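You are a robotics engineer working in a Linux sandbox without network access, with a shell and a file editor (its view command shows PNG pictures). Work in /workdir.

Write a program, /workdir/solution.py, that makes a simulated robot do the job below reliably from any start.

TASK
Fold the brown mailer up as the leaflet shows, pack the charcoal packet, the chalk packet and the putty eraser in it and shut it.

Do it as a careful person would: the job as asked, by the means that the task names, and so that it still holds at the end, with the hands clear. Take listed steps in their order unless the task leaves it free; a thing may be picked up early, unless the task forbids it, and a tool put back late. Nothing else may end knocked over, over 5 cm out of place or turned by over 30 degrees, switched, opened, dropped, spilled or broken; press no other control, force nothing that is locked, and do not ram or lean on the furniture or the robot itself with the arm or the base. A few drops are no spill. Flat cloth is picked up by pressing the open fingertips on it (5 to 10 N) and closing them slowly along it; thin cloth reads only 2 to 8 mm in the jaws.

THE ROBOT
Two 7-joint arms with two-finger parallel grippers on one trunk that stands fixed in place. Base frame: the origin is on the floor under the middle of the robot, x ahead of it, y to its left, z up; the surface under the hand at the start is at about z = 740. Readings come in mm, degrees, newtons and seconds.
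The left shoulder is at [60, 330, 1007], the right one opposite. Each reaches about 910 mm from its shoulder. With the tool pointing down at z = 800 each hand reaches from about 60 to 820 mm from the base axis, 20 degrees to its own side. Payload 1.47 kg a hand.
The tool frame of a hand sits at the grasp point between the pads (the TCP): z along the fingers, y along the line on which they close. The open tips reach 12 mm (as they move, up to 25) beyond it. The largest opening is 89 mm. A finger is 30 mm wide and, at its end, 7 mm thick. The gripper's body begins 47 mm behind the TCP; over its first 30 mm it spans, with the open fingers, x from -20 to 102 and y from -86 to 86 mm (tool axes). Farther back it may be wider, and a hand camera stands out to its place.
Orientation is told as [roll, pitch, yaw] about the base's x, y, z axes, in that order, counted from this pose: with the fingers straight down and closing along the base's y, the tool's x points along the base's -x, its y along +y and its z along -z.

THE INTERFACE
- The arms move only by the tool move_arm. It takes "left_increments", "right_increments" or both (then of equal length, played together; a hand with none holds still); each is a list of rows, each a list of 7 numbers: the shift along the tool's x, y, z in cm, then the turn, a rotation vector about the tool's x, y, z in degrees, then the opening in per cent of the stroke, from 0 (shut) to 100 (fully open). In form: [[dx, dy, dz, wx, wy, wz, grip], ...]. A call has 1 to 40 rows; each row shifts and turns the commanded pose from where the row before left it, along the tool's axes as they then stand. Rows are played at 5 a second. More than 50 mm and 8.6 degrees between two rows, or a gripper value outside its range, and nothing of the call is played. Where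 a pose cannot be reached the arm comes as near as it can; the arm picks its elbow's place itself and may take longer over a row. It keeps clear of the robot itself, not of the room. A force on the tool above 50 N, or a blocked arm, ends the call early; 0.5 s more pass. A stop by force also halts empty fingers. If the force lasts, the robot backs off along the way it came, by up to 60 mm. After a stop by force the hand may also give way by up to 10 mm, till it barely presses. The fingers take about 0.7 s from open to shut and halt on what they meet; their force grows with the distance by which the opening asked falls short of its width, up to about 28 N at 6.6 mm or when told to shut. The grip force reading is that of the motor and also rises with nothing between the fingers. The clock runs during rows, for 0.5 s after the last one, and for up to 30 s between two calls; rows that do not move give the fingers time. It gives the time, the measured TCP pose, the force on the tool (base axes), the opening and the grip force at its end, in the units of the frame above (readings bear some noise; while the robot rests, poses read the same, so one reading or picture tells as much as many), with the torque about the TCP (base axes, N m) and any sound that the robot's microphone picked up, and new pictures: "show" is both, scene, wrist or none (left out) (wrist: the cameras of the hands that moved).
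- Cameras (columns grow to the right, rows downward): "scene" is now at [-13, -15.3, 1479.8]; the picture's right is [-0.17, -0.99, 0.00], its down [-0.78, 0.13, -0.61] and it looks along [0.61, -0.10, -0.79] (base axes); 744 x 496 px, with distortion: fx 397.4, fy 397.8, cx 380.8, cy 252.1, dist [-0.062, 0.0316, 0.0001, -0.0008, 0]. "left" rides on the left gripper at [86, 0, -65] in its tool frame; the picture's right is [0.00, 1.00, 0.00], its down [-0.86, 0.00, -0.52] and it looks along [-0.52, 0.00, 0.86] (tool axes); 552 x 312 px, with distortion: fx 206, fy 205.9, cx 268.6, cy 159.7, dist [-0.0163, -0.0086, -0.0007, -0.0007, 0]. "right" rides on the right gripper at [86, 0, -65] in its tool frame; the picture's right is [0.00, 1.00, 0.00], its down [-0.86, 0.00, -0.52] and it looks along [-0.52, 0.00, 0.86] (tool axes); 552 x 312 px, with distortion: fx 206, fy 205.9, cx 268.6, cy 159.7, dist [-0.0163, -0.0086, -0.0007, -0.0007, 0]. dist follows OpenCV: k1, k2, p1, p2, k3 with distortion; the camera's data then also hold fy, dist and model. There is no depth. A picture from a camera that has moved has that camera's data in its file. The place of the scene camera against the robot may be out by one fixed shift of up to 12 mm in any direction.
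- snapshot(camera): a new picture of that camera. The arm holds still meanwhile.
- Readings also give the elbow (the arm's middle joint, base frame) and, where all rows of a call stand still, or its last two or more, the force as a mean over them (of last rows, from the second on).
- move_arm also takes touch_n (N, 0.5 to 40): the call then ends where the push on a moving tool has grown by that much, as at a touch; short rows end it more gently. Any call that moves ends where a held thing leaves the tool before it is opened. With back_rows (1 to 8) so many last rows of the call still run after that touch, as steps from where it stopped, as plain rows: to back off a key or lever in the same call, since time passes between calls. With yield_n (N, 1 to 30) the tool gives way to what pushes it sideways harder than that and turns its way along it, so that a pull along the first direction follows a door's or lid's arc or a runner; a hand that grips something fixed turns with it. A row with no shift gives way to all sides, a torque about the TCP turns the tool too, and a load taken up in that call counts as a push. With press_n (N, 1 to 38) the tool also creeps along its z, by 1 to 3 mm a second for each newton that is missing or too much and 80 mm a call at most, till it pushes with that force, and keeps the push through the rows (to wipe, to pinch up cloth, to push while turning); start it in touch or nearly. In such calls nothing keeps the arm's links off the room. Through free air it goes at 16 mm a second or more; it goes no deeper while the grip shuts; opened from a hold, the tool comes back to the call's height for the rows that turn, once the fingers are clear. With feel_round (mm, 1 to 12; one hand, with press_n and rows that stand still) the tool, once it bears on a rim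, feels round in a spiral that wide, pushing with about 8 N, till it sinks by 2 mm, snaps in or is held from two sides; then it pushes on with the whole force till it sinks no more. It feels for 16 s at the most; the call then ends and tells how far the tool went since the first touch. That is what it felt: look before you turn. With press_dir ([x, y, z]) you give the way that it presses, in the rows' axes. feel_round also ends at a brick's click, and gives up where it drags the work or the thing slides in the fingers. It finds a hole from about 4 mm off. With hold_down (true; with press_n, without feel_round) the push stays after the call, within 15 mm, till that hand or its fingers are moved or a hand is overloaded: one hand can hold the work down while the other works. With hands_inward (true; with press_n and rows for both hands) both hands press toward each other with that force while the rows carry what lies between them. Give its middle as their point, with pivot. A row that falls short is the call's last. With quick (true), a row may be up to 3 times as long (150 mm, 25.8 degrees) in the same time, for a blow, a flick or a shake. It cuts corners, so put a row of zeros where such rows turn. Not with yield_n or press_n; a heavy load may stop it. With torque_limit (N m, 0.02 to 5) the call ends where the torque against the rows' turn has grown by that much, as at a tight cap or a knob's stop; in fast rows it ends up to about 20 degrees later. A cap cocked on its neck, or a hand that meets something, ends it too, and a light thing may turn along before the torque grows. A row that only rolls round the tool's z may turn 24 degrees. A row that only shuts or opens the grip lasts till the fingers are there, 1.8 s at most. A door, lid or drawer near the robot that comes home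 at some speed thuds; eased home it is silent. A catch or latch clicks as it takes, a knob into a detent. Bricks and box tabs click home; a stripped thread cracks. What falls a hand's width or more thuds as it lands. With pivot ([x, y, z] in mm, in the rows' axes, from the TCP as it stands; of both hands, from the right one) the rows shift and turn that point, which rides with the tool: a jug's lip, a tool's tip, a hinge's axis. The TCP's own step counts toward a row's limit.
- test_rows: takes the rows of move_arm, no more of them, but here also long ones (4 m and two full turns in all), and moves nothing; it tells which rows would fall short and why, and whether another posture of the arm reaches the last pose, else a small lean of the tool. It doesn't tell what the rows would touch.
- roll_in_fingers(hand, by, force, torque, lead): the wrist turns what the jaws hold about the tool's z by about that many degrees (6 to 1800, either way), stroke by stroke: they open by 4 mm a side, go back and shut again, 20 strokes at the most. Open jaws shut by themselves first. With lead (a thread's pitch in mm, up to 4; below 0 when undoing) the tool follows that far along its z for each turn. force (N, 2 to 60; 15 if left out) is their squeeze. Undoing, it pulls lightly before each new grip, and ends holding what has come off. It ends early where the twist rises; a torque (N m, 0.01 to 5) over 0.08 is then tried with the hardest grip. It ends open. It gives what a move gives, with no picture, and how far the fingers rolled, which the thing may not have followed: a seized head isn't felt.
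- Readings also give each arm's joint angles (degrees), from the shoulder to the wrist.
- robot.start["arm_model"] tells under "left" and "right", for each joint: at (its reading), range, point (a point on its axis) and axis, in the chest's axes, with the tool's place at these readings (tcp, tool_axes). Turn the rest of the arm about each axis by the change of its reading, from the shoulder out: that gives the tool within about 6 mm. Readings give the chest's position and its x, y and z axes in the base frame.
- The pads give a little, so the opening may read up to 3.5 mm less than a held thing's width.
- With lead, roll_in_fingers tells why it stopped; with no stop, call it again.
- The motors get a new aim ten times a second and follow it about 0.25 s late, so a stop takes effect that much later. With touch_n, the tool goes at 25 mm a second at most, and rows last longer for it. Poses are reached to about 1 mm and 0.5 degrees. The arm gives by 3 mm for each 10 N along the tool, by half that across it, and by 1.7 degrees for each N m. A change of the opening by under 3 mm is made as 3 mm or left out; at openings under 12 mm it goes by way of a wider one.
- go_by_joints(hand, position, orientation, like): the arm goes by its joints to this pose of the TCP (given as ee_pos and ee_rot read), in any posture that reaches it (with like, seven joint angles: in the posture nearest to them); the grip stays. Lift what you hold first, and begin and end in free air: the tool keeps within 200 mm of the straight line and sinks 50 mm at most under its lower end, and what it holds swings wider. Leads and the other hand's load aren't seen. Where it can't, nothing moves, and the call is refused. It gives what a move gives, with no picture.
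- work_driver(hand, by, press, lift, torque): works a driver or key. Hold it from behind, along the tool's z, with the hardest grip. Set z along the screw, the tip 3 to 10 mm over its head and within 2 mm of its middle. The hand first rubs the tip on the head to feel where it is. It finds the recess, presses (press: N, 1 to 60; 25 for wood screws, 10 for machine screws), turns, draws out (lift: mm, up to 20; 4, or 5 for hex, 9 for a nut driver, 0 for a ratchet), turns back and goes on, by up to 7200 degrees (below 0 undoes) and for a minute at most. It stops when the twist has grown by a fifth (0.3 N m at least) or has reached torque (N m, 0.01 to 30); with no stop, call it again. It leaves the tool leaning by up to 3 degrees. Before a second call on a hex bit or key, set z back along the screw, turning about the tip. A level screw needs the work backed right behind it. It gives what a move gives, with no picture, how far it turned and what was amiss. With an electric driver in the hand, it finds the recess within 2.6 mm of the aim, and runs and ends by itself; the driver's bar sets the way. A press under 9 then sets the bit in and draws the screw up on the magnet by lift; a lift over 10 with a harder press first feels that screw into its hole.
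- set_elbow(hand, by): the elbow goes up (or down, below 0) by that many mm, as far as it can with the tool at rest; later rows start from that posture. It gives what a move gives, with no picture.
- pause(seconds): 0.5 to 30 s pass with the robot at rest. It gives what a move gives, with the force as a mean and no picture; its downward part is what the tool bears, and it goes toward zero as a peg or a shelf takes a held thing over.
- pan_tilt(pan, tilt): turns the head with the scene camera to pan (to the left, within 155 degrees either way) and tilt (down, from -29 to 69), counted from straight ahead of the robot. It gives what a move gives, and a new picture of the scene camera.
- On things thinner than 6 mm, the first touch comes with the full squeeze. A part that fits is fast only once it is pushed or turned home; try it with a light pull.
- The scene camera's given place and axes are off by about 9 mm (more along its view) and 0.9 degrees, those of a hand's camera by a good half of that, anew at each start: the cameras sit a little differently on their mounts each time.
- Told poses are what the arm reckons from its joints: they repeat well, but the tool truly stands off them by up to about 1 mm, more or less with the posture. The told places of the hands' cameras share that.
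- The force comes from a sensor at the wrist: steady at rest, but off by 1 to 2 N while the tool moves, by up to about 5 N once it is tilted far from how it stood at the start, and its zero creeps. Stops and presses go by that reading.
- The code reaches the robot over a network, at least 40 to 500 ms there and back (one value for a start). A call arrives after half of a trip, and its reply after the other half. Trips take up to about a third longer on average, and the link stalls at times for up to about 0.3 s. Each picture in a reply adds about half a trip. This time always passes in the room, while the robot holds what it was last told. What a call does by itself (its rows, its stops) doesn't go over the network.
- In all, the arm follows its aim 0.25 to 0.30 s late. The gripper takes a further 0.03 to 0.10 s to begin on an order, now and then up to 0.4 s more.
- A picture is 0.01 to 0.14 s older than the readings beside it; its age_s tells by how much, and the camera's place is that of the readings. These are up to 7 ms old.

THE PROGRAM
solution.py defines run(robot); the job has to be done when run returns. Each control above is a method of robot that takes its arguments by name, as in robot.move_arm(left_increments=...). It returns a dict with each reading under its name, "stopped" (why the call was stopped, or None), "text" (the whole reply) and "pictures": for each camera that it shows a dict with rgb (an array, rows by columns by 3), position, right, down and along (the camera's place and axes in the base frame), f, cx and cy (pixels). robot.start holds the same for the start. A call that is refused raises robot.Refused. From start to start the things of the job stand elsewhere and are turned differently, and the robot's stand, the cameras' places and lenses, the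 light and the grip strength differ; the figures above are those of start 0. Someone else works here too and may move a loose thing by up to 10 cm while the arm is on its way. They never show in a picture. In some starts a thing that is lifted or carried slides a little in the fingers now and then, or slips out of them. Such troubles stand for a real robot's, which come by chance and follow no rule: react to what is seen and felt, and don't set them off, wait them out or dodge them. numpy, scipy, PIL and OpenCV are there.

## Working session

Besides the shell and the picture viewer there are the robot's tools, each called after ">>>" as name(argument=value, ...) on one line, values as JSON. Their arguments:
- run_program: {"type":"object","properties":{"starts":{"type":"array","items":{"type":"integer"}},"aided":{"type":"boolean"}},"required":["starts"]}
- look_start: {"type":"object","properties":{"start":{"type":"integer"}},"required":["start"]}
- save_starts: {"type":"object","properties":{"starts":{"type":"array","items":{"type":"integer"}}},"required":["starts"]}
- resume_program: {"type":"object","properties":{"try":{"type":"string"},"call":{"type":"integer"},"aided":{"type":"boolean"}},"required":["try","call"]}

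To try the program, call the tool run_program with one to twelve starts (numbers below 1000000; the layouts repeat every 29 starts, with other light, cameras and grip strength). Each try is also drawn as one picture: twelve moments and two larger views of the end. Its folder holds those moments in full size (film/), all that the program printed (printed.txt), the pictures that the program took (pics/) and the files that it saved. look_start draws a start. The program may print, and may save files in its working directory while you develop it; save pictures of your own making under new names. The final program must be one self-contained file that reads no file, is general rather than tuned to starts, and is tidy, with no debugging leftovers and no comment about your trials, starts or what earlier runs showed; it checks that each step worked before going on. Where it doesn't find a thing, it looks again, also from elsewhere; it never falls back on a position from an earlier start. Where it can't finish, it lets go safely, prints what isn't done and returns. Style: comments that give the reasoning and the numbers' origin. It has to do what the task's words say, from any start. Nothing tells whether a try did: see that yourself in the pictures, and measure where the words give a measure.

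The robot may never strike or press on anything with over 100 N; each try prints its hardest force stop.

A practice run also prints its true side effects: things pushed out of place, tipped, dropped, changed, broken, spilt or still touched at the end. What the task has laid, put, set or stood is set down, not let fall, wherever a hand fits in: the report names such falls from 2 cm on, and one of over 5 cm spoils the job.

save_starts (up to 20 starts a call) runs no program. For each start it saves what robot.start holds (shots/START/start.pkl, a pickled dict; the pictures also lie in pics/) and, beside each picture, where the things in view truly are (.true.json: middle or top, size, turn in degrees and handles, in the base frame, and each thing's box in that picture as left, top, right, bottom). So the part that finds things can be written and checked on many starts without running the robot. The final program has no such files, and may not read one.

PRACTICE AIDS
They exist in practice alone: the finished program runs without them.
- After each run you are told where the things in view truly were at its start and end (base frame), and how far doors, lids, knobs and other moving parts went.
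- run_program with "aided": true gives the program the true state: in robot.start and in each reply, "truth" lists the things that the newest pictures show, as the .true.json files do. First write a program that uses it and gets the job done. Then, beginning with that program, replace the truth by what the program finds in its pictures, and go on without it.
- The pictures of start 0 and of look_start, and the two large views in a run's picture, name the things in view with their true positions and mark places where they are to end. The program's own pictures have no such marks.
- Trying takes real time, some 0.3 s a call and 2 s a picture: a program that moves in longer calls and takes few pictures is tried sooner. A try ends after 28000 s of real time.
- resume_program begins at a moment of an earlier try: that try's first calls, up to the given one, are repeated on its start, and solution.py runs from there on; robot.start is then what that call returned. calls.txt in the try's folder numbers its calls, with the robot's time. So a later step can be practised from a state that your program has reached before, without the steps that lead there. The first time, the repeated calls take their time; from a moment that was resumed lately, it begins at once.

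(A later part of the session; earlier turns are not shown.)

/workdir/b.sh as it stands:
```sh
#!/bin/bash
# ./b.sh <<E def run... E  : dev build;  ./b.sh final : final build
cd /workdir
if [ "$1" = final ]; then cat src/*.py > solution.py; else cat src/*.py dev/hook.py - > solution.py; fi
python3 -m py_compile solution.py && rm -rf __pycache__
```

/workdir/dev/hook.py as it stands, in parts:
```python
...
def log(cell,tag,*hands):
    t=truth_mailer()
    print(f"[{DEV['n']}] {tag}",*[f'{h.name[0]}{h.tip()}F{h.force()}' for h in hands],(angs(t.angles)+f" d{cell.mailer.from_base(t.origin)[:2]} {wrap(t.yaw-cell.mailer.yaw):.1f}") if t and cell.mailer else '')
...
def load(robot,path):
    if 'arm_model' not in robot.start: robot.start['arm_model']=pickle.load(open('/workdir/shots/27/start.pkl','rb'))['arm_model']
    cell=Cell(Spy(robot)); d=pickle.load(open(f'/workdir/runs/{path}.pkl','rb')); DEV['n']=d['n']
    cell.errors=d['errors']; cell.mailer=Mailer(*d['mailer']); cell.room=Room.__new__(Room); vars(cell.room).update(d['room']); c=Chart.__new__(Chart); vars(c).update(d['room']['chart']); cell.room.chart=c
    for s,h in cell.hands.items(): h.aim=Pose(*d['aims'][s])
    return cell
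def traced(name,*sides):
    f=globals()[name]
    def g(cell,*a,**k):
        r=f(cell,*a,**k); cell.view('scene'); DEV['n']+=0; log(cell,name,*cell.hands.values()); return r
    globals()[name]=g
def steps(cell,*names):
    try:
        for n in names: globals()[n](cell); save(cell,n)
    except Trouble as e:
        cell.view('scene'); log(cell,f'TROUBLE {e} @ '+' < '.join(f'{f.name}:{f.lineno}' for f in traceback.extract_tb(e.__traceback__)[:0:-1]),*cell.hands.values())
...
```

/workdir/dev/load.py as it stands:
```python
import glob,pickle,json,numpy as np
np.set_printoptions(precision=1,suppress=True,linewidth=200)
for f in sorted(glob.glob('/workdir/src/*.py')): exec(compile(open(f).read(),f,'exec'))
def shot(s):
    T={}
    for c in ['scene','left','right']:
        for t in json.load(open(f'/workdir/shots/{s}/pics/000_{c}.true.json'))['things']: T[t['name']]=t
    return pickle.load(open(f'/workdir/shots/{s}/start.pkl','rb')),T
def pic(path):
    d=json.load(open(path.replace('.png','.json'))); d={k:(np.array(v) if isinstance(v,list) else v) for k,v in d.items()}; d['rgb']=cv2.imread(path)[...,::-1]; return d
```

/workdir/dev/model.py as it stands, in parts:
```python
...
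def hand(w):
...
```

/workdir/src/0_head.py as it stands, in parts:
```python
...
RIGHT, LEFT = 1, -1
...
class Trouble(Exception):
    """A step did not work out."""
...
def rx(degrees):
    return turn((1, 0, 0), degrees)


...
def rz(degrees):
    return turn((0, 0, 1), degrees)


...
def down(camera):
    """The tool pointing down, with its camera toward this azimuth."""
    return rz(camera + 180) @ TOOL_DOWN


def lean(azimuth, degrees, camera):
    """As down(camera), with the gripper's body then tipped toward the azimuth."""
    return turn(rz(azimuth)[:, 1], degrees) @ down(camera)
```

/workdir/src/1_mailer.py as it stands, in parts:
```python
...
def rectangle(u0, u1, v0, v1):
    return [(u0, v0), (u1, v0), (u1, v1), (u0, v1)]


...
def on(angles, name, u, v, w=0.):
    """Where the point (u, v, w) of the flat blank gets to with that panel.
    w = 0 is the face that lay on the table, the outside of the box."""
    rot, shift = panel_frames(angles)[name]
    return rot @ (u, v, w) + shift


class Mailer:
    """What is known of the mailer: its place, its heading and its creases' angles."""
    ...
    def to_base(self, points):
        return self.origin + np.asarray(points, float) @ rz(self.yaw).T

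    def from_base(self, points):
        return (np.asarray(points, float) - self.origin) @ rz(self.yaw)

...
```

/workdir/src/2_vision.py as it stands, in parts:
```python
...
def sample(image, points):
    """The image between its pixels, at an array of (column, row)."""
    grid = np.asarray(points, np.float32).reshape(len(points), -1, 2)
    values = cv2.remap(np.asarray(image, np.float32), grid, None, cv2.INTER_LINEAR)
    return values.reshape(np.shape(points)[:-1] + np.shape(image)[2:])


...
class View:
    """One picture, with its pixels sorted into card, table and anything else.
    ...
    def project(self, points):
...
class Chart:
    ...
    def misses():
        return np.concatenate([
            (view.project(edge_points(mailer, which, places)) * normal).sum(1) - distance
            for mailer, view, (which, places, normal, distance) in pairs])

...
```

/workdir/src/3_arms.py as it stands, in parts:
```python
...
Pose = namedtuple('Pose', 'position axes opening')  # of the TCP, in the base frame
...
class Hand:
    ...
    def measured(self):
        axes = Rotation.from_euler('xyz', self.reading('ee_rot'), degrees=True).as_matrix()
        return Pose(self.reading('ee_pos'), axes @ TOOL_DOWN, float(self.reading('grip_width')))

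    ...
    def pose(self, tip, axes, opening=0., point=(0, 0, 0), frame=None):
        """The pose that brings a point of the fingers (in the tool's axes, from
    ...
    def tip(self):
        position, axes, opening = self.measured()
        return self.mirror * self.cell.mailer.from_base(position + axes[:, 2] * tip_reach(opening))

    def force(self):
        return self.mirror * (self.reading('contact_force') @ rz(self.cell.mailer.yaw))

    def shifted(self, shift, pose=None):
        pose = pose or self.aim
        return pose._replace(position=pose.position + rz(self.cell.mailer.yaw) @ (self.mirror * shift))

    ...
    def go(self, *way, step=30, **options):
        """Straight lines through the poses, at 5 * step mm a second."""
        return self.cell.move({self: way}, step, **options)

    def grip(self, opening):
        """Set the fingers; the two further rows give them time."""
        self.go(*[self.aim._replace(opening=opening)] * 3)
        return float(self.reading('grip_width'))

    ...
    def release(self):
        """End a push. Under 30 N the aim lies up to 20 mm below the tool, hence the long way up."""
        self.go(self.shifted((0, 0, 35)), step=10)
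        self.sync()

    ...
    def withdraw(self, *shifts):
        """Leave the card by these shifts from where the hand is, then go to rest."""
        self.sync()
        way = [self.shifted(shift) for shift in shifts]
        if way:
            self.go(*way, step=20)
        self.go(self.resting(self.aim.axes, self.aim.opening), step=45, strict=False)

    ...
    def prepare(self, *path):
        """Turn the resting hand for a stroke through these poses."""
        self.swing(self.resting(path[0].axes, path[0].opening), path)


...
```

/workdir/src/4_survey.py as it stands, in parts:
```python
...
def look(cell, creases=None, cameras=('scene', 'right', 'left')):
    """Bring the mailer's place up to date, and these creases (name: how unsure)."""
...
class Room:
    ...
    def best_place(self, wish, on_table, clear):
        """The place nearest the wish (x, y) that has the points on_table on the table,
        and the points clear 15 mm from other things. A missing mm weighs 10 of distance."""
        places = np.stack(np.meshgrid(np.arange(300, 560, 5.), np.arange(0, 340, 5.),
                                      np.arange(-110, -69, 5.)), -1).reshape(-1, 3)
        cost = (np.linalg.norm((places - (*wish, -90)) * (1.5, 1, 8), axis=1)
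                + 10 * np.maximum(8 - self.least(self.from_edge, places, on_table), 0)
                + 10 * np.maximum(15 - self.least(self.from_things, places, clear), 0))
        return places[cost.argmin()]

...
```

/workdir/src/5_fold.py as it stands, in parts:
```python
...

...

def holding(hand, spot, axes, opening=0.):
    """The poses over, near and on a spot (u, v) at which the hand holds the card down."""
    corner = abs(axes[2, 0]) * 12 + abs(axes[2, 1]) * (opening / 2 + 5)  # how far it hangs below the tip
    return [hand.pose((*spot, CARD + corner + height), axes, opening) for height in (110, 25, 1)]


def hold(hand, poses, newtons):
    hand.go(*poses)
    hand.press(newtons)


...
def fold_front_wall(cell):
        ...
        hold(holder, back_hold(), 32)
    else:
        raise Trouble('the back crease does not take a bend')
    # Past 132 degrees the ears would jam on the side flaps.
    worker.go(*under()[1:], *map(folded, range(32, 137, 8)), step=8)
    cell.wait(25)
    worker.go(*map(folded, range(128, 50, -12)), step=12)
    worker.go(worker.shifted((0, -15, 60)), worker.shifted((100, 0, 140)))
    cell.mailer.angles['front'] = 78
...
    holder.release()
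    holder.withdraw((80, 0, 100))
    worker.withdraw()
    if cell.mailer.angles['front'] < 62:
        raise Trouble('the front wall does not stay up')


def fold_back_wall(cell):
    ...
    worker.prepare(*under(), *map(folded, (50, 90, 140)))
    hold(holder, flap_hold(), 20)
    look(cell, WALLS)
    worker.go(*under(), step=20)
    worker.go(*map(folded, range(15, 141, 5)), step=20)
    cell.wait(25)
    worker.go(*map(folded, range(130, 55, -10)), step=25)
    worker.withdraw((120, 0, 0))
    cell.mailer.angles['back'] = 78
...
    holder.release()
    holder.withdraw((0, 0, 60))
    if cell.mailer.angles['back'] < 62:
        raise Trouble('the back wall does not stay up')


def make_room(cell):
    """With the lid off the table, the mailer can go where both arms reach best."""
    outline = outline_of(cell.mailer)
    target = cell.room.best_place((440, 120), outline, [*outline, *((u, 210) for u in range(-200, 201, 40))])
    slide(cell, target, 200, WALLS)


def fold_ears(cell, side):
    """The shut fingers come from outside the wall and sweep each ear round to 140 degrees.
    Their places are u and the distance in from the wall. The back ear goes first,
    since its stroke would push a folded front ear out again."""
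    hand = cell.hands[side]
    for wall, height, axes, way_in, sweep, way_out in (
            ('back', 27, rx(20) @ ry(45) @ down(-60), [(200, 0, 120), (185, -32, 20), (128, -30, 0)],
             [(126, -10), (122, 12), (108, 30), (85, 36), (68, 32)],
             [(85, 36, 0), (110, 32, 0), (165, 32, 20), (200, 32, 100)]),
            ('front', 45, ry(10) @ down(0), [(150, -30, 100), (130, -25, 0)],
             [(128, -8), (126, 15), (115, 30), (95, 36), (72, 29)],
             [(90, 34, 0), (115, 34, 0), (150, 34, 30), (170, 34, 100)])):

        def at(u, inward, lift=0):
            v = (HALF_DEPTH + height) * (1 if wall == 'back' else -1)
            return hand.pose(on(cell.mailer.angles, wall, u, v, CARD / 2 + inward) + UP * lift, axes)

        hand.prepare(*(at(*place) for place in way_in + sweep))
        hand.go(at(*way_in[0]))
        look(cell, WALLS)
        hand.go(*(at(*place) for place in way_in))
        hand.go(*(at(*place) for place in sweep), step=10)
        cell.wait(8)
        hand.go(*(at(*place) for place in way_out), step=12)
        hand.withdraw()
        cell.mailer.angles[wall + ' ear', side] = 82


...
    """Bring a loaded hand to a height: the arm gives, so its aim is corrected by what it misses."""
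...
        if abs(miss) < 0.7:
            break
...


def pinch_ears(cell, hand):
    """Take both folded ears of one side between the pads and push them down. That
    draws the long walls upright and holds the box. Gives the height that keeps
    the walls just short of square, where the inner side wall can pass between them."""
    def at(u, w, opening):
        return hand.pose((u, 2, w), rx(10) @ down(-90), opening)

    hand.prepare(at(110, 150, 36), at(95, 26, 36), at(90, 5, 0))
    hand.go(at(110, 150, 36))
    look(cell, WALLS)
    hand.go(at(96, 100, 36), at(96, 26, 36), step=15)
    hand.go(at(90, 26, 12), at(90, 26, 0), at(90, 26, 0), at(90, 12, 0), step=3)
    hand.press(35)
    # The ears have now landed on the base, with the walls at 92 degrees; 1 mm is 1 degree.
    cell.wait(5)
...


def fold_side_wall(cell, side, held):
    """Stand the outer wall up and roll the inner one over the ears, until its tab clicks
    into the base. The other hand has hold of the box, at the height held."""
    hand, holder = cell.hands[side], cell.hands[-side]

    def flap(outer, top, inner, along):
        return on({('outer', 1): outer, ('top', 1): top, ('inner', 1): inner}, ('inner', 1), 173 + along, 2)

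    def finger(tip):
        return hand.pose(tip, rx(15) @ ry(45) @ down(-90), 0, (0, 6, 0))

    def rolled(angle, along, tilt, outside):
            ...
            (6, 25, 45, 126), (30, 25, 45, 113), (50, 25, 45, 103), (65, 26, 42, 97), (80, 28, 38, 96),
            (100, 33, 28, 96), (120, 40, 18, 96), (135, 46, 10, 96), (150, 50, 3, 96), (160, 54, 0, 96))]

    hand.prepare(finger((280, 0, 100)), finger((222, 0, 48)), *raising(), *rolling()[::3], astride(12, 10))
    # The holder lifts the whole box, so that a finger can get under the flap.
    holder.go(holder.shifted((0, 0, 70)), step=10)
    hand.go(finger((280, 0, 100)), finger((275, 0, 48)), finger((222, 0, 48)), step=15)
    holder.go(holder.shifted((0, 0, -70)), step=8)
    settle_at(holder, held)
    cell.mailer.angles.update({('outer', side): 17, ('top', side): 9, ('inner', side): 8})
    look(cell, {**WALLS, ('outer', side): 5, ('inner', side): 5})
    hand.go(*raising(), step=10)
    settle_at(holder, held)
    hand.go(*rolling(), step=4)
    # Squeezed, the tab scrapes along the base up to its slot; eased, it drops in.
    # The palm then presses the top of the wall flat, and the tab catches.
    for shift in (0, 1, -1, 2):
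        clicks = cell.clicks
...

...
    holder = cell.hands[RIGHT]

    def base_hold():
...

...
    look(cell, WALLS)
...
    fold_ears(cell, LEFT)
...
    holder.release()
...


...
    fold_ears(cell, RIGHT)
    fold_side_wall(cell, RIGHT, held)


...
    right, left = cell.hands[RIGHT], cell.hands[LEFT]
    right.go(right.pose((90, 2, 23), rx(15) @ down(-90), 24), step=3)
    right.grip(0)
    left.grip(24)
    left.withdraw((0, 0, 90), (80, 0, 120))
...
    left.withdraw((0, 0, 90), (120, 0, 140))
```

>>> run_program(starts=[7], aided=true)

```text
start 7: the program ran to its end; ended at 449 s after 203 calls; force stops 1, the hardest at 50 N; side effects: mailer is still touched; mailer left front ear is still touched; mailer left back ear is still touched; mailer left side is still touched; mailer right front ear is still touched; picture: runs/068_start7/film.png
truly, at the start (base frame, mm): brown mailer middle [299.0, 194.0, 741.0], turned -82.0 degrees; charcoal packet middle [462.0, -105.0, 757.0], turned 15.0 degrees; brown mailer inside top [303.0, 195.0, 743.0], turned -82.0 degrees; chalk packet middle [480.0, -189.0, 757.0], turned 12.0 degrees; putty eraser middle [497.0, -269.0, 757.0], turned 9.0 degrees; brown mailer lid middle [472.0, 219.0, 741.0], turned to -0.0 degrees (shut 90.0, open 0.0); brown mailer left lid wing middle [455.0, 326.0, 741.0], turned to 0.0 degrees (shut 90.0, open 0.0); goods board middle [479.0, -185.0, 750.0], turned 12.0 degrees; brown mailer tuck flap middle [554.0, 231.0, 741.0], turned to -0.0 degrees (shut 90.0, open 0.0); brown mailer back wall middle [386.0, 207.0, 741.0], turned to -0.0 degrees (shut 90.0, open 0.0); brown mailer left back ear middle [369.0, 318.0, 741.0], turned to 0.0 degrees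 (shut 90.0, open 0.0); brown mailer right lid wing middle [486.0, 111.0, 741.0], turned to 0.0 degrees (shut 90.0, open 0.0); brown mailer right back ear middle [401.0, 95.0, 741.0], turned to 0.0 degrees (shut 90.0, open 0.0); brown mailer left outer wall middle [281.0, 323.0, 741.0], turned to -0.0 degrees (shut 90.0, open 0.0); brown mailer left wall top middle [275.0, 362.0, 741.0], turned to 0.0 degrees (shut 90.0, open 0.0); mailer leaflet middle [759.0, 194.0, 873.0], turned -88.0 degrees
truly, at the end (base frame, mm): brown mailer middle [392.0, 192.0, 742.0], turned -90.0 degrees; charcoal packet middle [462.0, -105.0, 757.0], turned 15.0 degrees; brown mailer inside top [396.0, 192.0, 743.0], turned -90.0 degrees; chalk packet middle [480.0, -189.0, 757.0], turned 12.0 degrees; putty eraser middle [497.0, -269.0, 757.0], turned 9.0 degrees; brown mailer left back ear middle [420.0, 283.0, 776.0], turned to 88.8 degrees (shut 90.0, open 0.0); brown mailer left front ear middle [365.0, 282.0, 776.0], turned to 88.6 degrees (shut 90.0, open 0.0); brown mailer right front ear middle [350.0, 124.0, 777.0], turned to 160.9 degrees (shut 90.0, open 0.0); brown mailer left outer wall middle [392.0, 322.0, 742.0], turned to 0.1 degrees (shut 90.0, open 0.0); brown mailer right back ear middle [421.0, 100.0, 777.0], turned to 85.4 degrees (shut 90.0, open 0.0); brown mailer left wall top middle [392.0, 362.0, 742.0], turned to 0.0 degrees (shut 90.0, open 0.0); brown mailer front wall middle [342.0, 192.0, 778.0], turned to 92.5 degrees (shut 90.0, open 0.0); brown mailer right outer wall middle [392.0, 62.0, 742.0], turned to -0.0 degrees (shut 90.0, open 0.0); brown mailer right lid wing middle [442.0, 84.0, 864.0], turned to 0.1 degrees (shut 90.0, open 0.0); brown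 mailer back wall middle [443.0, 192.0, 778.0], turned to 90.7 degrees (shut 90.0, open 0.0); brown mailer left lid wing middle [441.0, 301.0, 863.0], turned to 0.0 degrees (shut 90.0, open 0.0)
truly, parts that move: brown mailer lid turns from 90 (shut) to 0 (open) degrees: -0 at the start, -0.3 to 12.5 on the way, 0.4 at the end; brown mailer left lid wing turns from 90 (shut) to 0 (open) degrees: 0 at the start, 0 to 0.1 on the way, 0 at the end; brown mailer tuck flap turns from 90 (shut) to 0 (open) degrees: -0 at the start, -0 to 0.3 on the way, 0.3 at the end; brown mailer back wall turns from 90 (shut) to 0 (open) degrees: -0 at the start, -0 to 91.2 on the way, 90.7 at the end; brown mailer left back ear turns from 90 (shut) to 0 (open) degrees: 0 at the start, -1.1 to 137 on the way, 88.8 at the end; brown mailer right lid wing turns from 90 (shut) to 0 (open) degrees: 0 at the start, 0 to 0.1 on the way, 0.1 at the end; brown mailer right back ear turns from 90 (shut) to 0 (open) degrees: 0 at the start, -4.5 to 147.9 on the way, 85.4 at the end; brown mailer left outer wall turns from 90 (shut) to 0 (open) degrees: -0 at the start, -0 to 3.2 on the way, 0.1 at the end
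4 test right hand would fall short: row 3, 4, 5, 7 (row 3: the arm would meet the robot's body; short by 20.0 mm and 8.0 degrees; another posture of the arm reaches the last pose)
   >46 test right hand would fall short: row 3, 4, 5 (row 3: the arm would meet the robot's body; short by 29.0 mm and 13.0 degrees; another posture of the arm reaches the last pose)
[53] look n316 s0.27  |  d[-0.5 -0.6] -0.3
[64] look n225 s0.37  | F20 d[ 0.3 -0.4] -0.2
[77] look n198 s0.19  | B16 F20 d[ 0.1 -1.2] -0.2
[80] held r[ 30.5 -19.7  41.1]F[-0.3 -0.8  2.1] l[-10.7  37.7  12.5]F[ 1.1 -0.5 25.7] B15 F133 d[ 0.3 -0.8] 0.0
[85] look n280 s0.28 F~74 | B15 F79 d[-1.3 -0.3] -0.2
== fold_front_wall done at call 89 t=199s real=301s
[100] look n422 s0.30  | B15 F79 d[ 0.3 -0.4] -0.2
[104] held r[192.2  -3.1   6.2]F[-0.3 -0.7 19.9] l[ 57.5 -94.1 135.6]F[3.1 1.2 1.1] F79 L11 Ro3 Rt2 Rbe-4 d[ 2.7 -7.6] 1.8
[110] look n345 s0.42  | B79 F79 d[ 0.2 -0.7] 0.1
== fold_back_wall done at call 113 t=271s real=437s
[122] look n279 s0.28 F~75 B~80 |  d[-0.5 -0.7] -0.1
[129] look n260 s0.35 F~80 B~76 |  d[-0.3 -0.9] -0.0
== make_room done at call 133 t=303s real=491s
[139] look n279 s0.30  | B76 F79 d[-0.2 -0.6] -0.1
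[148] look n253 s0.30  | B76 F79 d[ 0.1 -0.7] -0.1
[152] held r[31.5 -0.4 10.7]F[-0.4  0.2 31.2] l[69.  25.8 36. ]F[0.3 0.1 0.3] B72 F79 Lbe136 d[ 0.3 -0.6] -0.2
[160] look n290 s0.24  | B70 F79 Lbe80 d[ 0.6 -0.6] 0.2
[164] held r[31.8 -0.2 10.7]F[ 0.2  0.1 31.4] l[ 71.6 -31.8  51.5]F[0.4 0.4 0.1] B70 F73 Lbe80 Lfe139 d[ 0.6 -0.4] -0.1
[176] look n343 s0.36  | B70 F70 Lbe80 Lfe82 d[ 0.2 -0.5] 0.2
[182] held r[242.5 -17.2 190.1]F[ 2.7 -0.1 -0.9] l[88.1  4.3  5.2]F[ 0.8  1.9 34.3] B91 F93 Lbe88 Lfe88 d[2.7 0.5] 0.8
[188] look n251 s0.31  | B91 F93 Lbe88 Lfe88 d[-0.4 -1.2] 0.1
[192] held r[67.3 18.5 27.9]F[ 3.8 -1.1 -1.2] l[91.4  3.8  4.9]F[ 1.9 -0.2 33.1] B91 F93 Rbe145 Lbe89 Lfe88 d[-0.6 -1.1] 0.2
[200] look n312 s0.31 F~83 | B91 F93 Lbe89 Lfe89 d[-0.8 -1.1] -0.3
   >202 move stopped in row 13 (left hand): the force on the tool passed its limit at 50 N (the readings are from after the stop); the commanded pose is now the measured one
[203] TROUBLE stopped in row 13 (left hand): the force on the tool passed its limit at 50 N (the readings are from after the stop); the commanded pose is now the measured one @ move:641 < go:531 < fold_ears:1001 < fold_ends:1104 r[ 73.  -29.9  49.4]F[ 1.4  1.3 -1.1] l[91.9  3.4  5.1]F[ 0.4 -1.9  1.6] B91 F93 Rbe85 Rfe162 Lbe89 Lfe89 d[-1.4 -2.6] -0.7
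```

```bash
cd /workdir && python3 - <<'E'
p='src/5_fold.py'; s=open(p).read()
s=s.replace("WALLS = {'front': 8, 'back': 8}  # how unsure the two long walls are once they stand","WALLS = {'front': 2, 'back': 2}  # how unsure the two long walls are once they stand")
s=s.replace('''    cell.mailer.angles['front'] = 78
    look(cell, WALLS)''','''    cell.mailer.angles['front'] = 78
    look(cell, {'front': 8, 'back': 8})''')
s=s.replace('''    cell.mailer.angles['back'] = 78
    look(cell, WALLS)''','''    cell.mailer.angles['back'] = 78
    look(cell, {'front': 8, 'back': 8})''')
a=s.index('def pinch_ears'); b=s.index('def settle_at'); c=s.index('def fold_side_wall')
settle='''def settle_at(hand, height):
    """Bring a loaded hand to a height: the arm gives, so its aim is corrected by what it misses."""
    for _ in range(6):
        miss = height - hand.tip()[2]
        if abs(miss) < 0.7:
            break
        hand.go(hand.shifted((0, 0, 1.3 * miss)), step=3)


'''
pinch=s[a:b].replace('''Gives the pose that keeps''','''Gives the height that keeps''').replace('''    return hand.shifted((0, 0, 6), hand.measured()._replace(opening=0.))
''','''    height = hand.tip()[2] + 6
    settle_at(hand, height)
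    cell.mailer.angles.update(front=88, back=86)
    return height
''')
s=s[:a]+settle+pinch+s[c:]
s=s.replace("at the pose held.","at the height held.")
s=s.replace("    cell.mailer.angles.update(front=92, back=90)\n","")
s=s.replace("fold_side_wall(cell, LEFT, right.measured())","fold_side_wall(cell, LEFT, right.tip()[2])")
s=s.replace('''        cell.mailer.angles[wall + ' ear', side] = 82
''','''        cell.mailer.angles[wall + ' ear', side] = 82
''')
s=s.replace('''    fold_ears(cell, LEFT)
''','''    fold_ears(cell, LEFT)
    cell.mailer.angles.update(front=70, back=70)  # pushing the ears has splayed the walls
''')
a=s.index('def fold_ends')
s=s[:a]+'''def fold_left_ears(cell):
    holder = cell.hands[RIGHT]

    def base_hold():
        return holding(holder, (30, 0), lean(0, 35, 180))

    holder.prepare(*base_hold())
    holder.go(holder.shifted((60, 0, 20), base_hold()[0]))
    look(cell, WALLS)
    hold(holder, base_hold(), 30)
    fold_ears(cell, LEFT)
    cell.mailer.angles.update(front=70, back=70)  # pushing the ears has splayed the walls
    holder.release()
    holder.withdraw((40, 0, 60), (120, 0, 150))


def fold_right_end(cell):
    held = pinch_ears(cell, cell.hands[LEFT])
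    fold_ears(cell, RIGHT)
    fold_side_wall(cell, RIGHT, held)


def fold_left_end(cell):
    """The right hand takes the box over, by the wall that it has just finished."""
    right, left = cell.hands[RIGHT], cell.hands[LEFT]
    right.go(right.pose((90, 2, 23), rx(15) @ down(-90), 24), step=3)
    right.grip(0)
    left.grip(24)
    left.withdraw((0, 0, 90), (80, 0, 120))
    cell.mailer.angles.update({('front ear', LEFT): 82, ('back ear', LEFT): 82})
    fold_side_wall(cell, LEFT, right.tip()[2])
    left.withdraw((0, 0, 90), (120, 0, 140))


'''
open(p,'w').write(s)
p='src/4_survey.py'; s=open(p).read()
s=s.replace("(places - (*wish, -90)) * (1, 1, 8)","(places - (*wish, -90)) * (1.5, 1, 8)")
open(p,'w').write(s)
E
./b.sh <<'E'
def run(robot):
    cell=load(robot,'068_start7/state_make_room'); traced('fold_side_wall'); traced('pinch_ears')
    cell.mailer.angles.update(front=78,back=77)
    steps(cell,'fold_left_ears','fold_right_end','fold_left_end')
E
ls runs/068_start7/
```

```text
calls.txt
film
film.png
pics
printed.txt
solution.py
state_fold_back_wall.pkl
state_fold_front_wall.pkl
state_make_room.pkl
state_survey.pkl
```

>>> resume_program(try="068_start7", call=133, aided=true)

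```text
start 7: the program ran to its end; ended at 360 s after 36 calls; force stops 0; side effects: mailer is still touched; picture: runs/069_start7/film.png
truly, at the start (base frame, mm): brown mailer middle [299.0, 194.0, 741.0], turned -82.0 degrees; charcoal packet middle [462.0, -105.0, 757.0], turned 15.0 degrees; brown mailer inside top [303.0, 195.0, 743.0], turned -82.0 degrees; chalk packet middle [480.0, -189.0, 757.0], turned 12.0 degrees; putty eraser middle [497.0, -269.0, 757.0], turned 9.0 degrees; brown mailer lid middle [472.0, 219.0, 741.0], turned to -0.0 degrees (shut 90.0, open 0.0); brown mailer left lid wing middle [455.0, 326.0, 741.0], turned to 0.0 degrees (shut 90.0, open 0.0); goods board middle [479.0, -185.0, 750.0], turned 12.0 degrees; brown mailer tuck flap middle [554.0, 231.0, 741.0], turned to -0.0 degrees (shut 90.0, open 0.0); brown mailer back wall middle [386.0, 207.0, 741.0], turned to -0.0 degrees (shut 90.0, open 0.0); brown mailer left back ear middle [369.0, 318.0, 741.0], turned to 0.0 degrees (shut 90.0, open 0.0); brown mailer right lid wing middle [486.0, 111.0, 741.0], turned to 0.0 degrees (shut 90.0, open 0.0); brown mailer right back ear middle [401.0, 95.0, 741.0], turned to 0.0 degrees (shut 90.0, open 0.0); brown mailer left outer wall middle [281.0, 323.0, 741.0], turned to -0.0 degrees (shut 90.0, open 0.0); brown mailer left wall top middle [275.0, 362.0, 741.0], turned to 0.0 degrees (shut 90.0, open 0.0); mailer leaflet middle [759.0, 194.0, 873.0], turned -88.0 degrees
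truly, at the end (base frame, mm): brown mailer middle [380.0, 178.0, 741.0], turned -87.0 degrees; charcoal packet middle [461.0, -108.0, 757.0], turned 16.0 degrees; brown mailer inside top [384.0, 178.0, 743.0], turned -87.0 degrees; chalk packet middle [480.0, -192.0, 757.0], turned 13.0 degrees; putty eraser middle [499.0, -272.0, 757.0], turned 9.0 degrees; brown mailer left front ear middle [316.0, 288.0, 776.0], turned to -0.0 degrees (shut 90.0, open 0.0); brown mailer front wall middle [321.0, 175.0, 777.0], turned to 78.5 degrees (shut 90.0, open 0.0); brown mailer back wall middle [444.0, 181.0, 776.0], turned to 69.0 degrees (shut 90.0, open 0.0); brown mailer right front ear middle [327.0, 63.0, 776.0], turned to -0.0 degrees (shut 90.0, open 0.0); brown mailer right outer wall middle [386.0, 48.0, 742.0], turned to 0.0 degrees (shut 90.0, open 0.0); brown mailer right back ear middle [449.0, 69.0, 774.0], turned to -1.1 degrees (shut 90.0, open 0.0); brown mailer left outer wall middle [373.0, 308.0, 742.0], turned to 0.0 degrees (shut 90.0, open 0.0); brown mailer left wall top middle [371.0, 348.0, 742.0], turned to -0.1 degrees (shut 90.0, open 0.0); brown mailer right wall top middle [388.0, 8.0, 742.0], turned to -0.0 degrees (shut 90.0, open 0.0); brown mailer left inner wall middle [370.0, 387.0, 741.0], turned to 0.1 degrees (shut 90.0, open 0.0); brown mailer lid middle [475.0, 183.0, 856.0], turned to 0.5 degrees (shut 90.0, open 0.0)
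truly, parts that move: brown mailer lid turns from 90 (shut) to 0 (open) degrees: -0 at the start, -0.3 to 12.8 on the way, 0.5 at the end; brown mailer left lid wing turns from 90 (shut) to 0 (open) degrees: 0 at the start, 0 to 1.2 on the way, 1.2 at the end; brown mailer tuck flap turns from 90 (shut) to 0 (open) degrees: -0 at the start, -0 to 0.2 on the way, 0.2 at the end; brown mailer back wall turns from 90 (shut) to 0 (open) degrees: -0 at the start, -0 to 79.4 on the way, 69 at the end; brown mailer left back ear turns from 90 (shut) to 0 (open) degrees: 0 at the start, -1.1 to 137.7 on the way, 80.8 at the end; brown mailer right lid wing turns from 90 (shut) to 0 (open) degrees: 0 at the start, 0 to 0.1 on the way, 0.1 at the end; brown mailer right back ear turns from 90 (shut) to 0 (open) degrees: 0 at the start, -4.5 to 0.1 on the way, -1.1 at the end; brown mailer left outer wall turns from 90 (shut) to 0 (open) degrees: -0 at the start, -0 to 3.2 on the way, 0 at the end
[139] look n269 s0.31  | B74 F78 d[ 0.4 -0.5] 0.1
[149] look n251 s0.28  | B74 F78 d[ 0.4 -0.3] -0.0
[153] held r[31.1 -0.  10.7]F[ 1.8 -0.1 30.4] l[69.4 27.5 35.9]F[ 0.3 -0.1  0.3] B72 F78 Lbe137 d[ 0.4 -0.4] 0.0
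   >157 test left hand would fall short: row 2 (row 2: the arm would meet the robot's body; short by 10.0 mm and 0.0 degrees; another posture of the arm reaches the last pose)
   >159 test left hand would fall short: row 2 (row 2: the arm would meet the robot's body; short by 11.0 mm and 0.0 degrees; another posture of the arm reaches the last pose)
   >161 test left hand would fall short: row 2 (row 2: the arm would meet the robot's body; short by 11.0 mm and 0.0 degrees; another posture of the arm reaches the last pose)
[167] look n289 s0.27  | B69 F78 Lbe81 d[ 0.8 -0.2] 0.0
   >168 move left hand out of reach, approached as far as the arm can: row 5 (row 5: the arm would meet the robot's body; short by 7.0 mm and 0.0 degrees)
[169] TROUBLE a pose was out of reach @ move:641 < go:531 < fold_ears:1000 < fold_left_ears:1104 r[31.5  0.2 10.7]F[ 1.3 -0.5 30.2] l[130.6 -85.4  48. ]F[-0.3  0.2 -0.6] B69 F78 d[ 0.8 -0.2] 0.1
```

```bash
cd /workdir && sed -i 's/(places - (\*wish, -90)) \* (1.5, 1, 8)/(places - (*wish, -90)) * (3, 1, 8)/' src/4_survey.py && sed -i 's/best_place((440, 120), outline/best_place((445, 120), outline/' src/5_fold.py && ./b.sh <<'E'
def run(robot):
    cell=load(robot,'068_start7/state_fold_back_wall'); traced('fold_side_wall'); traced('pinch_ears')
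    look(cell,WALLS)
    steps(cell,'make_room','fold_left_ears','fold_right_end','fold_left_end')
E
```

```text
(no output)
```

>>> resume_program(try="068_start7", call=113, aided=true)

```text
start 7: the program ran to its end; ended at 568 s after 140 calls; force stops 0; side effects: mailer right side is still touched; mailer right inner is still touched; picture: runs/070_start7/film.png
truly, at the start (base frame, mm): brown mailer middle [299.0, 194.0, 741.0], turned -82.0 degrees; charcoal packet middle [462.0, -105.0, 757.0], turned 15.0 degrees; brown mailer inside top [303.0, 195.0, 743.0], turned -82.0 degrees; chalk packet middle [480.0, -189.0, 757.0], turned 12.0 degrees; putty eraser middle [497.0, -269.0, 757.0], turned 9.0 degrees; brown mailer lid middle [472.0, 219.0, 741.0], turned to -0.0 degrees (shut 90.0, open 0.0); brown mailer left lid wing middle [455.0, 326.0, 741.0], turned to 0.0 degrees (shut 90.0, open 0.0); goods board middle [479.0, -185.0, 750.0], turned 12.0 degrees; brown mailer tuck flap middle [554.0, 231.0, 741.0], turned to -0.0 degrees (shut 90.0, open 0.0); brown mailer back wall middle [386.0, 207.0, 741.0], turned to -0.0 degrees (shut 90.0, open 0.0); brown mailer left back ear middle [369.0, 318.0, 741.0], turned to 0.0 degrees (shut 90.0, open 0.0); brown mailer right lid wing middle [486.0, 111.0, 741.0], turned to 0.0 degrees (shut 90.0, open 0.0); brown mailer right back ear middle [401.0, 95.0, 741.0], turned to 0.0 degrees (shut 90.0, open 0.0); brown mailer left outer wall middle [281.0, 323.0, 741.0], turned to -0.0 degrees (shut 90.0, open 0.0); brown mailer left wall top middle [275.0, 362.0, 741.0], turned to 0.0 degrees (shut 90.0, open 0.0); mailer leaflet middle [759.0, 194.0, 873.0], turned -88.0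 degrees
truly, at the end (base frame, mm): brown mailer middle [411.0, 208.0, 743.0], turned -90.0 degrees; charcoal packet middle [462.0, -105.0, 757.0], turned 15.0 degrees; brown mailer inside top [415.0, 208.0, 745.0], turned -90.0 degrees; chalk packet middle [480.0, -189.0, 757.0], turned 12.0 degrees; putty eraser middle [497.0, -269.0, 757.0], turned 9.0 degrees; brown mailer right inner wall middle [411.0, 121.0, 782.0], turned to 97.0 degrees (shut 90.0, open 0.0); brown mailer right outer wall middle [411.0, 114.0, 780.0], turned to 89.7 degrees (shut 90.0, open 0.0); brown mailer right front ear middle [382.0, 118.0, 778.0], turned to 89.5 degrees (shut 90.0, open 0.0); brown mailer right wall top middle [411.0, 118.0, 817.0], turned to 83.3 degrees (shut 90.0, open 0.0); brown mailer right lid wing middle [465.0, 99.0, 866.0], turned to 0.1 degrees (shut 90.0, open 0.0); brown mailer front wall middle [359.0, 208.0, 779.0], turned to 89.8 degrees (shut 90.0, open 0.0); brown mailer back wall middle [463.0, 208.0, 780.0], turned to 89.2 degrees (shut 90.0, open 0.0); brown mailer lid middle [464.0, 208.0, 866.0], turned to -0.6 degrees (shut 90.0, open 0.0); brown mailer left inner wall middle [411.0, 294.0, 780.0], turned to 85.9 degrees (shut 90.0, open 0.0); brown mailer left front ear middle [382.0, 298.0, 778.0], turned to 89.5 degrees (shut 90.0, open 0.0); brown mailer left wall top middle [411.0, 298.0, 816.0], turned to 93.5 degrees (shut 90.0, open 0.0)
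truly, parts that move: brown mailer lid turns from 90 (shut) to 0 (open) degrees: -0 at the start, -0.6 to 12.8 on the way, -0.6 at the end; brown mailer left lid wing turns from 90 (shut) to 0 (open) degrees: 0 at the start, -9.4 to 0.1 on the way, -9.4 at the end; brown mailer tuck flap turns from 90 (shut) to 0 (open) degrees: -0 at the start, -0 to 0.2 on the way, 0.2 at the end; brown mailer back wall turns from 90 (shut) to 0 (open) degrees: -0 at the start, -0 to 90.1 on the way, 89.2 at the end; brown mailer left back ear turns from 90 (shut) to 0 (open) degrees: 0 at the start, -1.1 to 138.1 on the way, 89.5 at the end; brown mailer right lid wing turns from 90 (shut) to 0 (open) degrees: 0 at the start, 0 to 0.1 on the way, 0.1 at the end; brown mailer right back ear turns from 90 (shut) to 0 (open) degrees: 0 at the start, -4.5 to 146.6 on the way, 89.8 at the end; brown mailer left outer wall turns from 90 (shut) to 0 (open) degrees: -0 at the start, -1.4 to 90 on the way, 89.6 at the end
[116] look n472 s0.37 F~81 B~80 |  d[-0.4 -1. ] -0.4
[125] look n277 s0.33 F~78 B~80 |  d[-0.1 -1.3] -0.2
[132] look n249 s0.42 F~79 B~76 |  d[-0.1 -1.3] -0.1
== make_room done at call 136 t=305s real=450s
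[142] look n277 s0.30  | B75 F79 d[ 0.4 -0.7] -0.1
[152] look n239 s0.30  | B75 F79 d[ 0.5 -0.6] 0.1
[156] held r[31.  -0.1 10.7]F[ 1.8 -1.  30.5] l[68.  26.5 34.3]F[0.7 0.1 0. ] B71 F79 Lbe138 d[ 0.5 -0.5] 0.0
[164] look n286 s0.30  | B69 F79 Lbe81 d[ 0.7 -0.2] 0.2
[168] held r[31.4  0.2 10.7]F[ 2.1 -0.8 30.5] l[ 71.5 -32.3  51.9]F[0.4 0.5 0.2] B69 F73 Lbe81 Lfe140 d[ 0.8 -0.1] 0.1
== fold_left_ears done at call 173 t=381s real=582s
[180] look n348 s0.35  | B69 F70 Lbe81 Lfe83 d[ 0. -1.] -0.1
[187] held r[243.6 -38.4 190.1]F[ 2.6 -0.4 -0.6] l[89.2  4.5  4.9]F[ 2.1 -1.1 36.5] B90 F93 Lbe89 Lfe88 d[1.8 0.6] 0.7
[191] pinch_ears r[243.3 -38.  190. ]F[ 2.6  0.2 -0.9] l[91.  -1.6 10.8]F[ 0.1 -0.2 -0.5] B90 F92 Lbe89 Lfe88 d[ 0.3 -5.3] 1.0
[197] look n237 s0.49  | B90 F92 Lbe89 Lfe88 d[ 0.5 -2.9] 0.0
[201] held r[68.6 19.5 29.1]F[ 4.  -1.2 -1.3] l[90.7  2.3 10.9]F[ 0.8  0.4 -0.2] B89 F91 Rbe147 Lbe90 Lfe89 d[-0.5 -2.5] 0.3
[209] look n237 s0.58  | B89 F91 Lbe90 Lfe90 d[ 0.7 -1.8] 0.1
[213] held r[ 71.7 -24.2  47.2]F[ 1.6  0.7 -0.3] l[89.4  2.8 10.8]F[ 0.4 -0.6 -0.4] B88 F91 Rbe87 Rfe143 Lbe91 Lfe91 d[-0.8 -4.5] -1.6
[223] look n274 s0.52 F~87 Ro~21 Ri~-2 | B88 F91 Ro17 Rt8 Ri7 Lbe90 Lfe90 d[ 0.6 -1.8] -0.1
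   >227 move heard: click
[229] fold_side_wall r[82.8  1.1 22.9]F[2.5 0.2 0. ] l[89.6  3.4  9.9]F[ 2.3 -0.3 -0.9] B88 F90 Ro90 Ri98 Rbe90 Rfe90 Lbe91 Lfe91 d[-0.8 -2.4] -0.5
== fold_right_end done at call 229 t=511s real=864s
[244] look n240 s0.55 Lo~20 Li~-1 | B88 F90 Ro90 Ri97 Rbe90 Rfe90 Lo17 Lt8 Li7 d[-0.9 -2.1] 0.4
   >249 move heard: click
[251] fold_side_wall r[90.1  3.1 22.8]F[ 0.1 -0.3 -1. ] l[84.   1.6 21.8]F[-0.1 -0.2  0. ] F90 Ro90 Rt83 Ri97 Rfe90 Lo90 Lt94 Li86 Lbe90 Lfe90 d[-0.2 -2.3] 0.5
== fold_left_end done at call 253 t=568s real=983s
```

```bash
cd /workdir && ls runs/070_start7/film | tail -13 | tr '\n' ' '; ls runs/070_start7/pics/*png | tail -12 | tr '\n' ' '; tail -26 runs/070_start7/calls.txt | tr '\n' ';'; python3 -c "
import cv2,numpy as np,glob
f=sorted(glob.glob('runs/070_start7/pics/*scene.png'))[-4:]+sorted(glob.glob('runs/070_start7/film/*png'))[-4:-2]
ims=[cv2.resize(cv2.imread(x),(744,496))[60:400,130:570] for x in f]
cv2.imwrite('v.png',np.vstack([np.hstack(ims[i:i+3]) for i in (0,3)]))
"
```

```text
00_0s.png 01_25s.png 02_65s.png 03_97s.png 04_130s.png 05_210s.png 06_272s.png 07_343s.png 08_392s.png 09_437s.png 10_541s.png 11_568s.png runs/070_start7/pics/237_scene.png runs/070_start7/pics/238_right.png runs/070_start7/pics/239_left.png runs/070_start7/pics/243_scene.png runs/070_start7/pics/251_scene.png runs/070_start7/pics/252_right.png runs/070_start7/pics/253_left.png runs/070_start7/pics/259_scene.png runs/070_start7/pics/273_scene.png runs/070_start7/pics/274_right.png runs/070_start7/pics/275_left.png runs/070_start7/pics/282_scene.png 228 511.0 s move_arm;229 511.3 s snapshot;230 512.9 s move_arm;231 514.7 s move_arm;232 516.3 s move_arm;233 519.1 s move_arm;234 520.7 s move_arm;235 522.3 s move_arm;236 530.7 s go_by_joints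;237 531.0 s test_rows;238 533.2 s move_arm;239 537.2 s move_arm;240 539.9 s move_arm;241 540.9 s move_arm;242 541.1 s snapshot;243 541.6 s snapshot;244 542.0 s snapshot;245 546.7 s move_arm;246 547.7 s move_arm;247 554.3 s move_arm;248 556.5 s move_arm;249 560.2 s move_arm;250 562.6 s move_arm;251 562.9 s snapshot;252 566.3 s move_arm;253 567.6 s move_arm;
```

View /workdir/v.png

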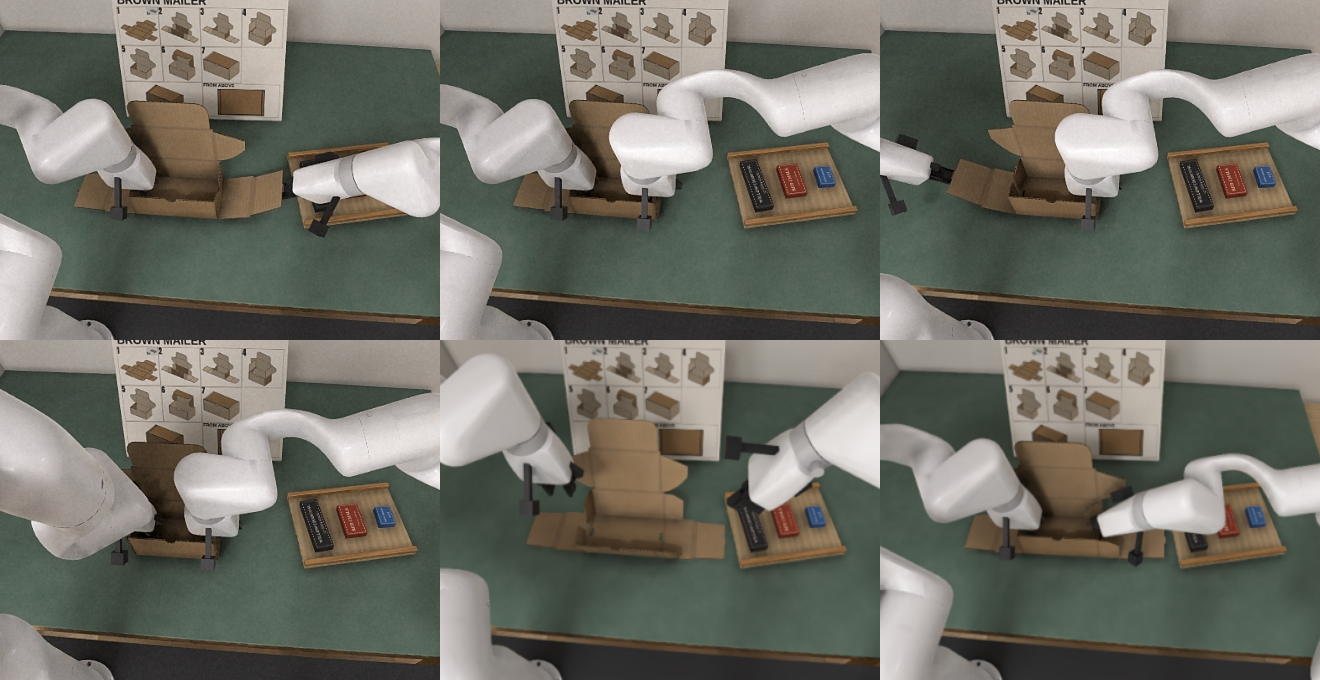

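```bash
cd /workdir && python3 - <<'E'
p='src/5_fold.py'; s=open(p).read()
a=s.index('def settle_at'); c=s.index('def fold_side_wall')
s=s[:a]+'''def pinch_ears(cell, hand):
    """Take both folded ears of one side between the pads and push them down. That
    draws the long walls upright, by one degree for each mm, and holds the box.

    The walls have to end just short of square, or the inner side wall lands on
    them. The back wall shows its angle well; the front wall is 4 degrees ahead of it."""
    def at(u, w, opening):
        return hand.pose((u, 3, w), rx(14) @ down(-90), opening)  # leaning clear of the wing

    hand.prepare(at(110, 150, 36), at(95, 26, 36), at(90, 5, 0))
    hand.go(at(110, 150, 36))
    look(cell, WALLS)
    hand.go(at(96, 100, 36), at(96, 26, 36), step=15)
    hand.go(at(90, 26, 12), at(90, 26, 0), at(90, 26, 0), step=3)
    angles = cell.mailer.angles
    for _ in range(5):
        drop = min(84.5 - angles['back'], 10)
        if drop < 1.5:
            return
        goal = hand.tip()[2] - drop
        for _ in range(5):  # the arm gives under the load
            if hand.tip()[2] > goal + 0.5 and hand.force()[2] < 30:
                hand.go(hand.shifted((0, 0, goal - hand.tip()[2])), step=3)
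        # The pads keep the angle by friction; left under load, the ears would creep on.
        hand.go(hand.shifted((0, 0, 0.3 * max(hand.force()[2] - 3, 0))), step=3)
        angles.update(back=angles['back'] + drop, front=angles['back'] + drop + 4)
        look(cell, {'front': 2, 'back': 6})
        angles = cell.mailer.angles
    raise Trouble('the ears do not draw the long walls upright')


'''+s[c:]
s=s.replace("def fold_side_wall(cell, side, held):","def fold_side_wall(cell, side):").replace("The other hand has hold of the box, at the height held.","The other hand has hold of the box.")
s=s.replace("    settle_at(holder, held)\n","")
s=s.replace('''    held = pinch_ears(cell, cell.hands[LEFT])''','''    pinch_ears(cell, cell.hands[LEFT])''').replace("fold_side_wall(cell, RIGHT, held)","fold_side_wall(cell, RIGHT)").replace("fold_side_wall(cell, LEFT, right.tip()[2])","fold_side_wall(cell, LEFT)")
s=s.replace('''    left.withdraw((0, 0, 90), (120, 0, 140))
''','''    left.withdraw((0, 0, 90), (120, 0, 140))
    # Without its flaps the box fits nearer the middle, where the right arm reaches over it.
    mailer = cell.mailer
    outline = rectangle(-95, 140, -60, 60) + [(140, 0)]
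    target = cell.room.best_place((455, 110), outline, [*outline, *((u, 210) for u in range(-200, 201, 40))])
    grasp = right.mirror * mailer.from_base(right.aim.position), rz(-mailer.yaw) @ right.aim.axes
    cell.mailer = Mailer((*target[:2], mailer.origin[2]), target[2], mailer.angles)
    down_there = Pose(cell.mailer.to_base(grasp[0]), rz(target[2]) @ grasp[1], 0)
    right.go(right.shifted((0, 0, 30)), right.shifted((0, 0, 30), down_there), down_there, step=10)
    right.grip(24)
    right.withdraw((0, 0, 90), (120, 0, 140))
''')
open(p,'w').write(s)
E
python3 - <<'E'
exec(open('dev/load.py').read())
from collections import defaultdict
D=defaultdict(list); ims=[]
for s in range(29):
    st,T=shot(s)
    for c in('scene','right'):
        v=View(st['pictures'][c],np.zeros(6)); tl=np.median(v.rgb[v.table].mean(1))
        for n in('charcoal packet','chalk packet','putty eraser','goods board'):
            if n not in T: continue
            t=T[n]; p=v.project(np.array(t['centre'])+[0,0,8])
            if not(30<p[0]<v.rgb.shape[1]-30 and 30<p[1]<v.rgb.shape[0]-30): continue
            if c=='right' and n=='chalk packet' and len(ims)<8: ims.append(st['pictures'][c]['rgb'][...,::-1])
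            g=np.random.default_rng(0).uniform(-.3,.3,(100,3))*t['size']*[1,1,0]
            if n=='goods board': g=g*[.3,.3,0]+[0,0,0]; g[:,1]+=0
            P=v.project(g@rz(t['yaw']).T+t['centre']+np.array([0,0,8]))
            if n!='goods board': D[n,c].append([np.median(sample(v.red,P)),np.median(sample(v.blue,P)),np.log(np.median(sample(v.rgb.mean(2),P))/tl)])
np.set_printoptions(precision=2)
for k,x in D.items(): print(k,len(x),*np.percentile(x,[10,50,90],axis=0).T)
cv2.imwrite('v.png',cv2.resize(np.vstack([np.hstack(ims[i:i+3]) for i in(0,3)]),None,fx=.85,fy=.85))
E
```

```text
('charcoal packet', 'scene') 29 [0.21 0.21 0.25] [0.04 0.08 0.1 ] [-0.56 -0.43 -0.15]
('chalk packet', 'scene') 29 [0.79 0.85 0.88] [-0.15 -0.13 -0.11] [-0.11  0.03  0.12]
('putty eraser', 'scene') 29 [-0.16 -0.14 -0.07] [0.39 0.44 0.47] [-0.09  0.13  0.25]
('charcoal packet', 'right') 25 [0.19 0.2  0.21] [0.08 0.09 0.1 ] [-0.5  -0.39 -0.22]
('chalk packet', 'right') 28 [0.78 0.83 0.88] [-0.13 -0.11 -0.1 ] [-0.11 -0.    0.06]
('putty eraser', 'right') 26 [-0.2  -0.17 -0.12] [0.41 0.45 0.48] [0.02 0.11 0.18]
```

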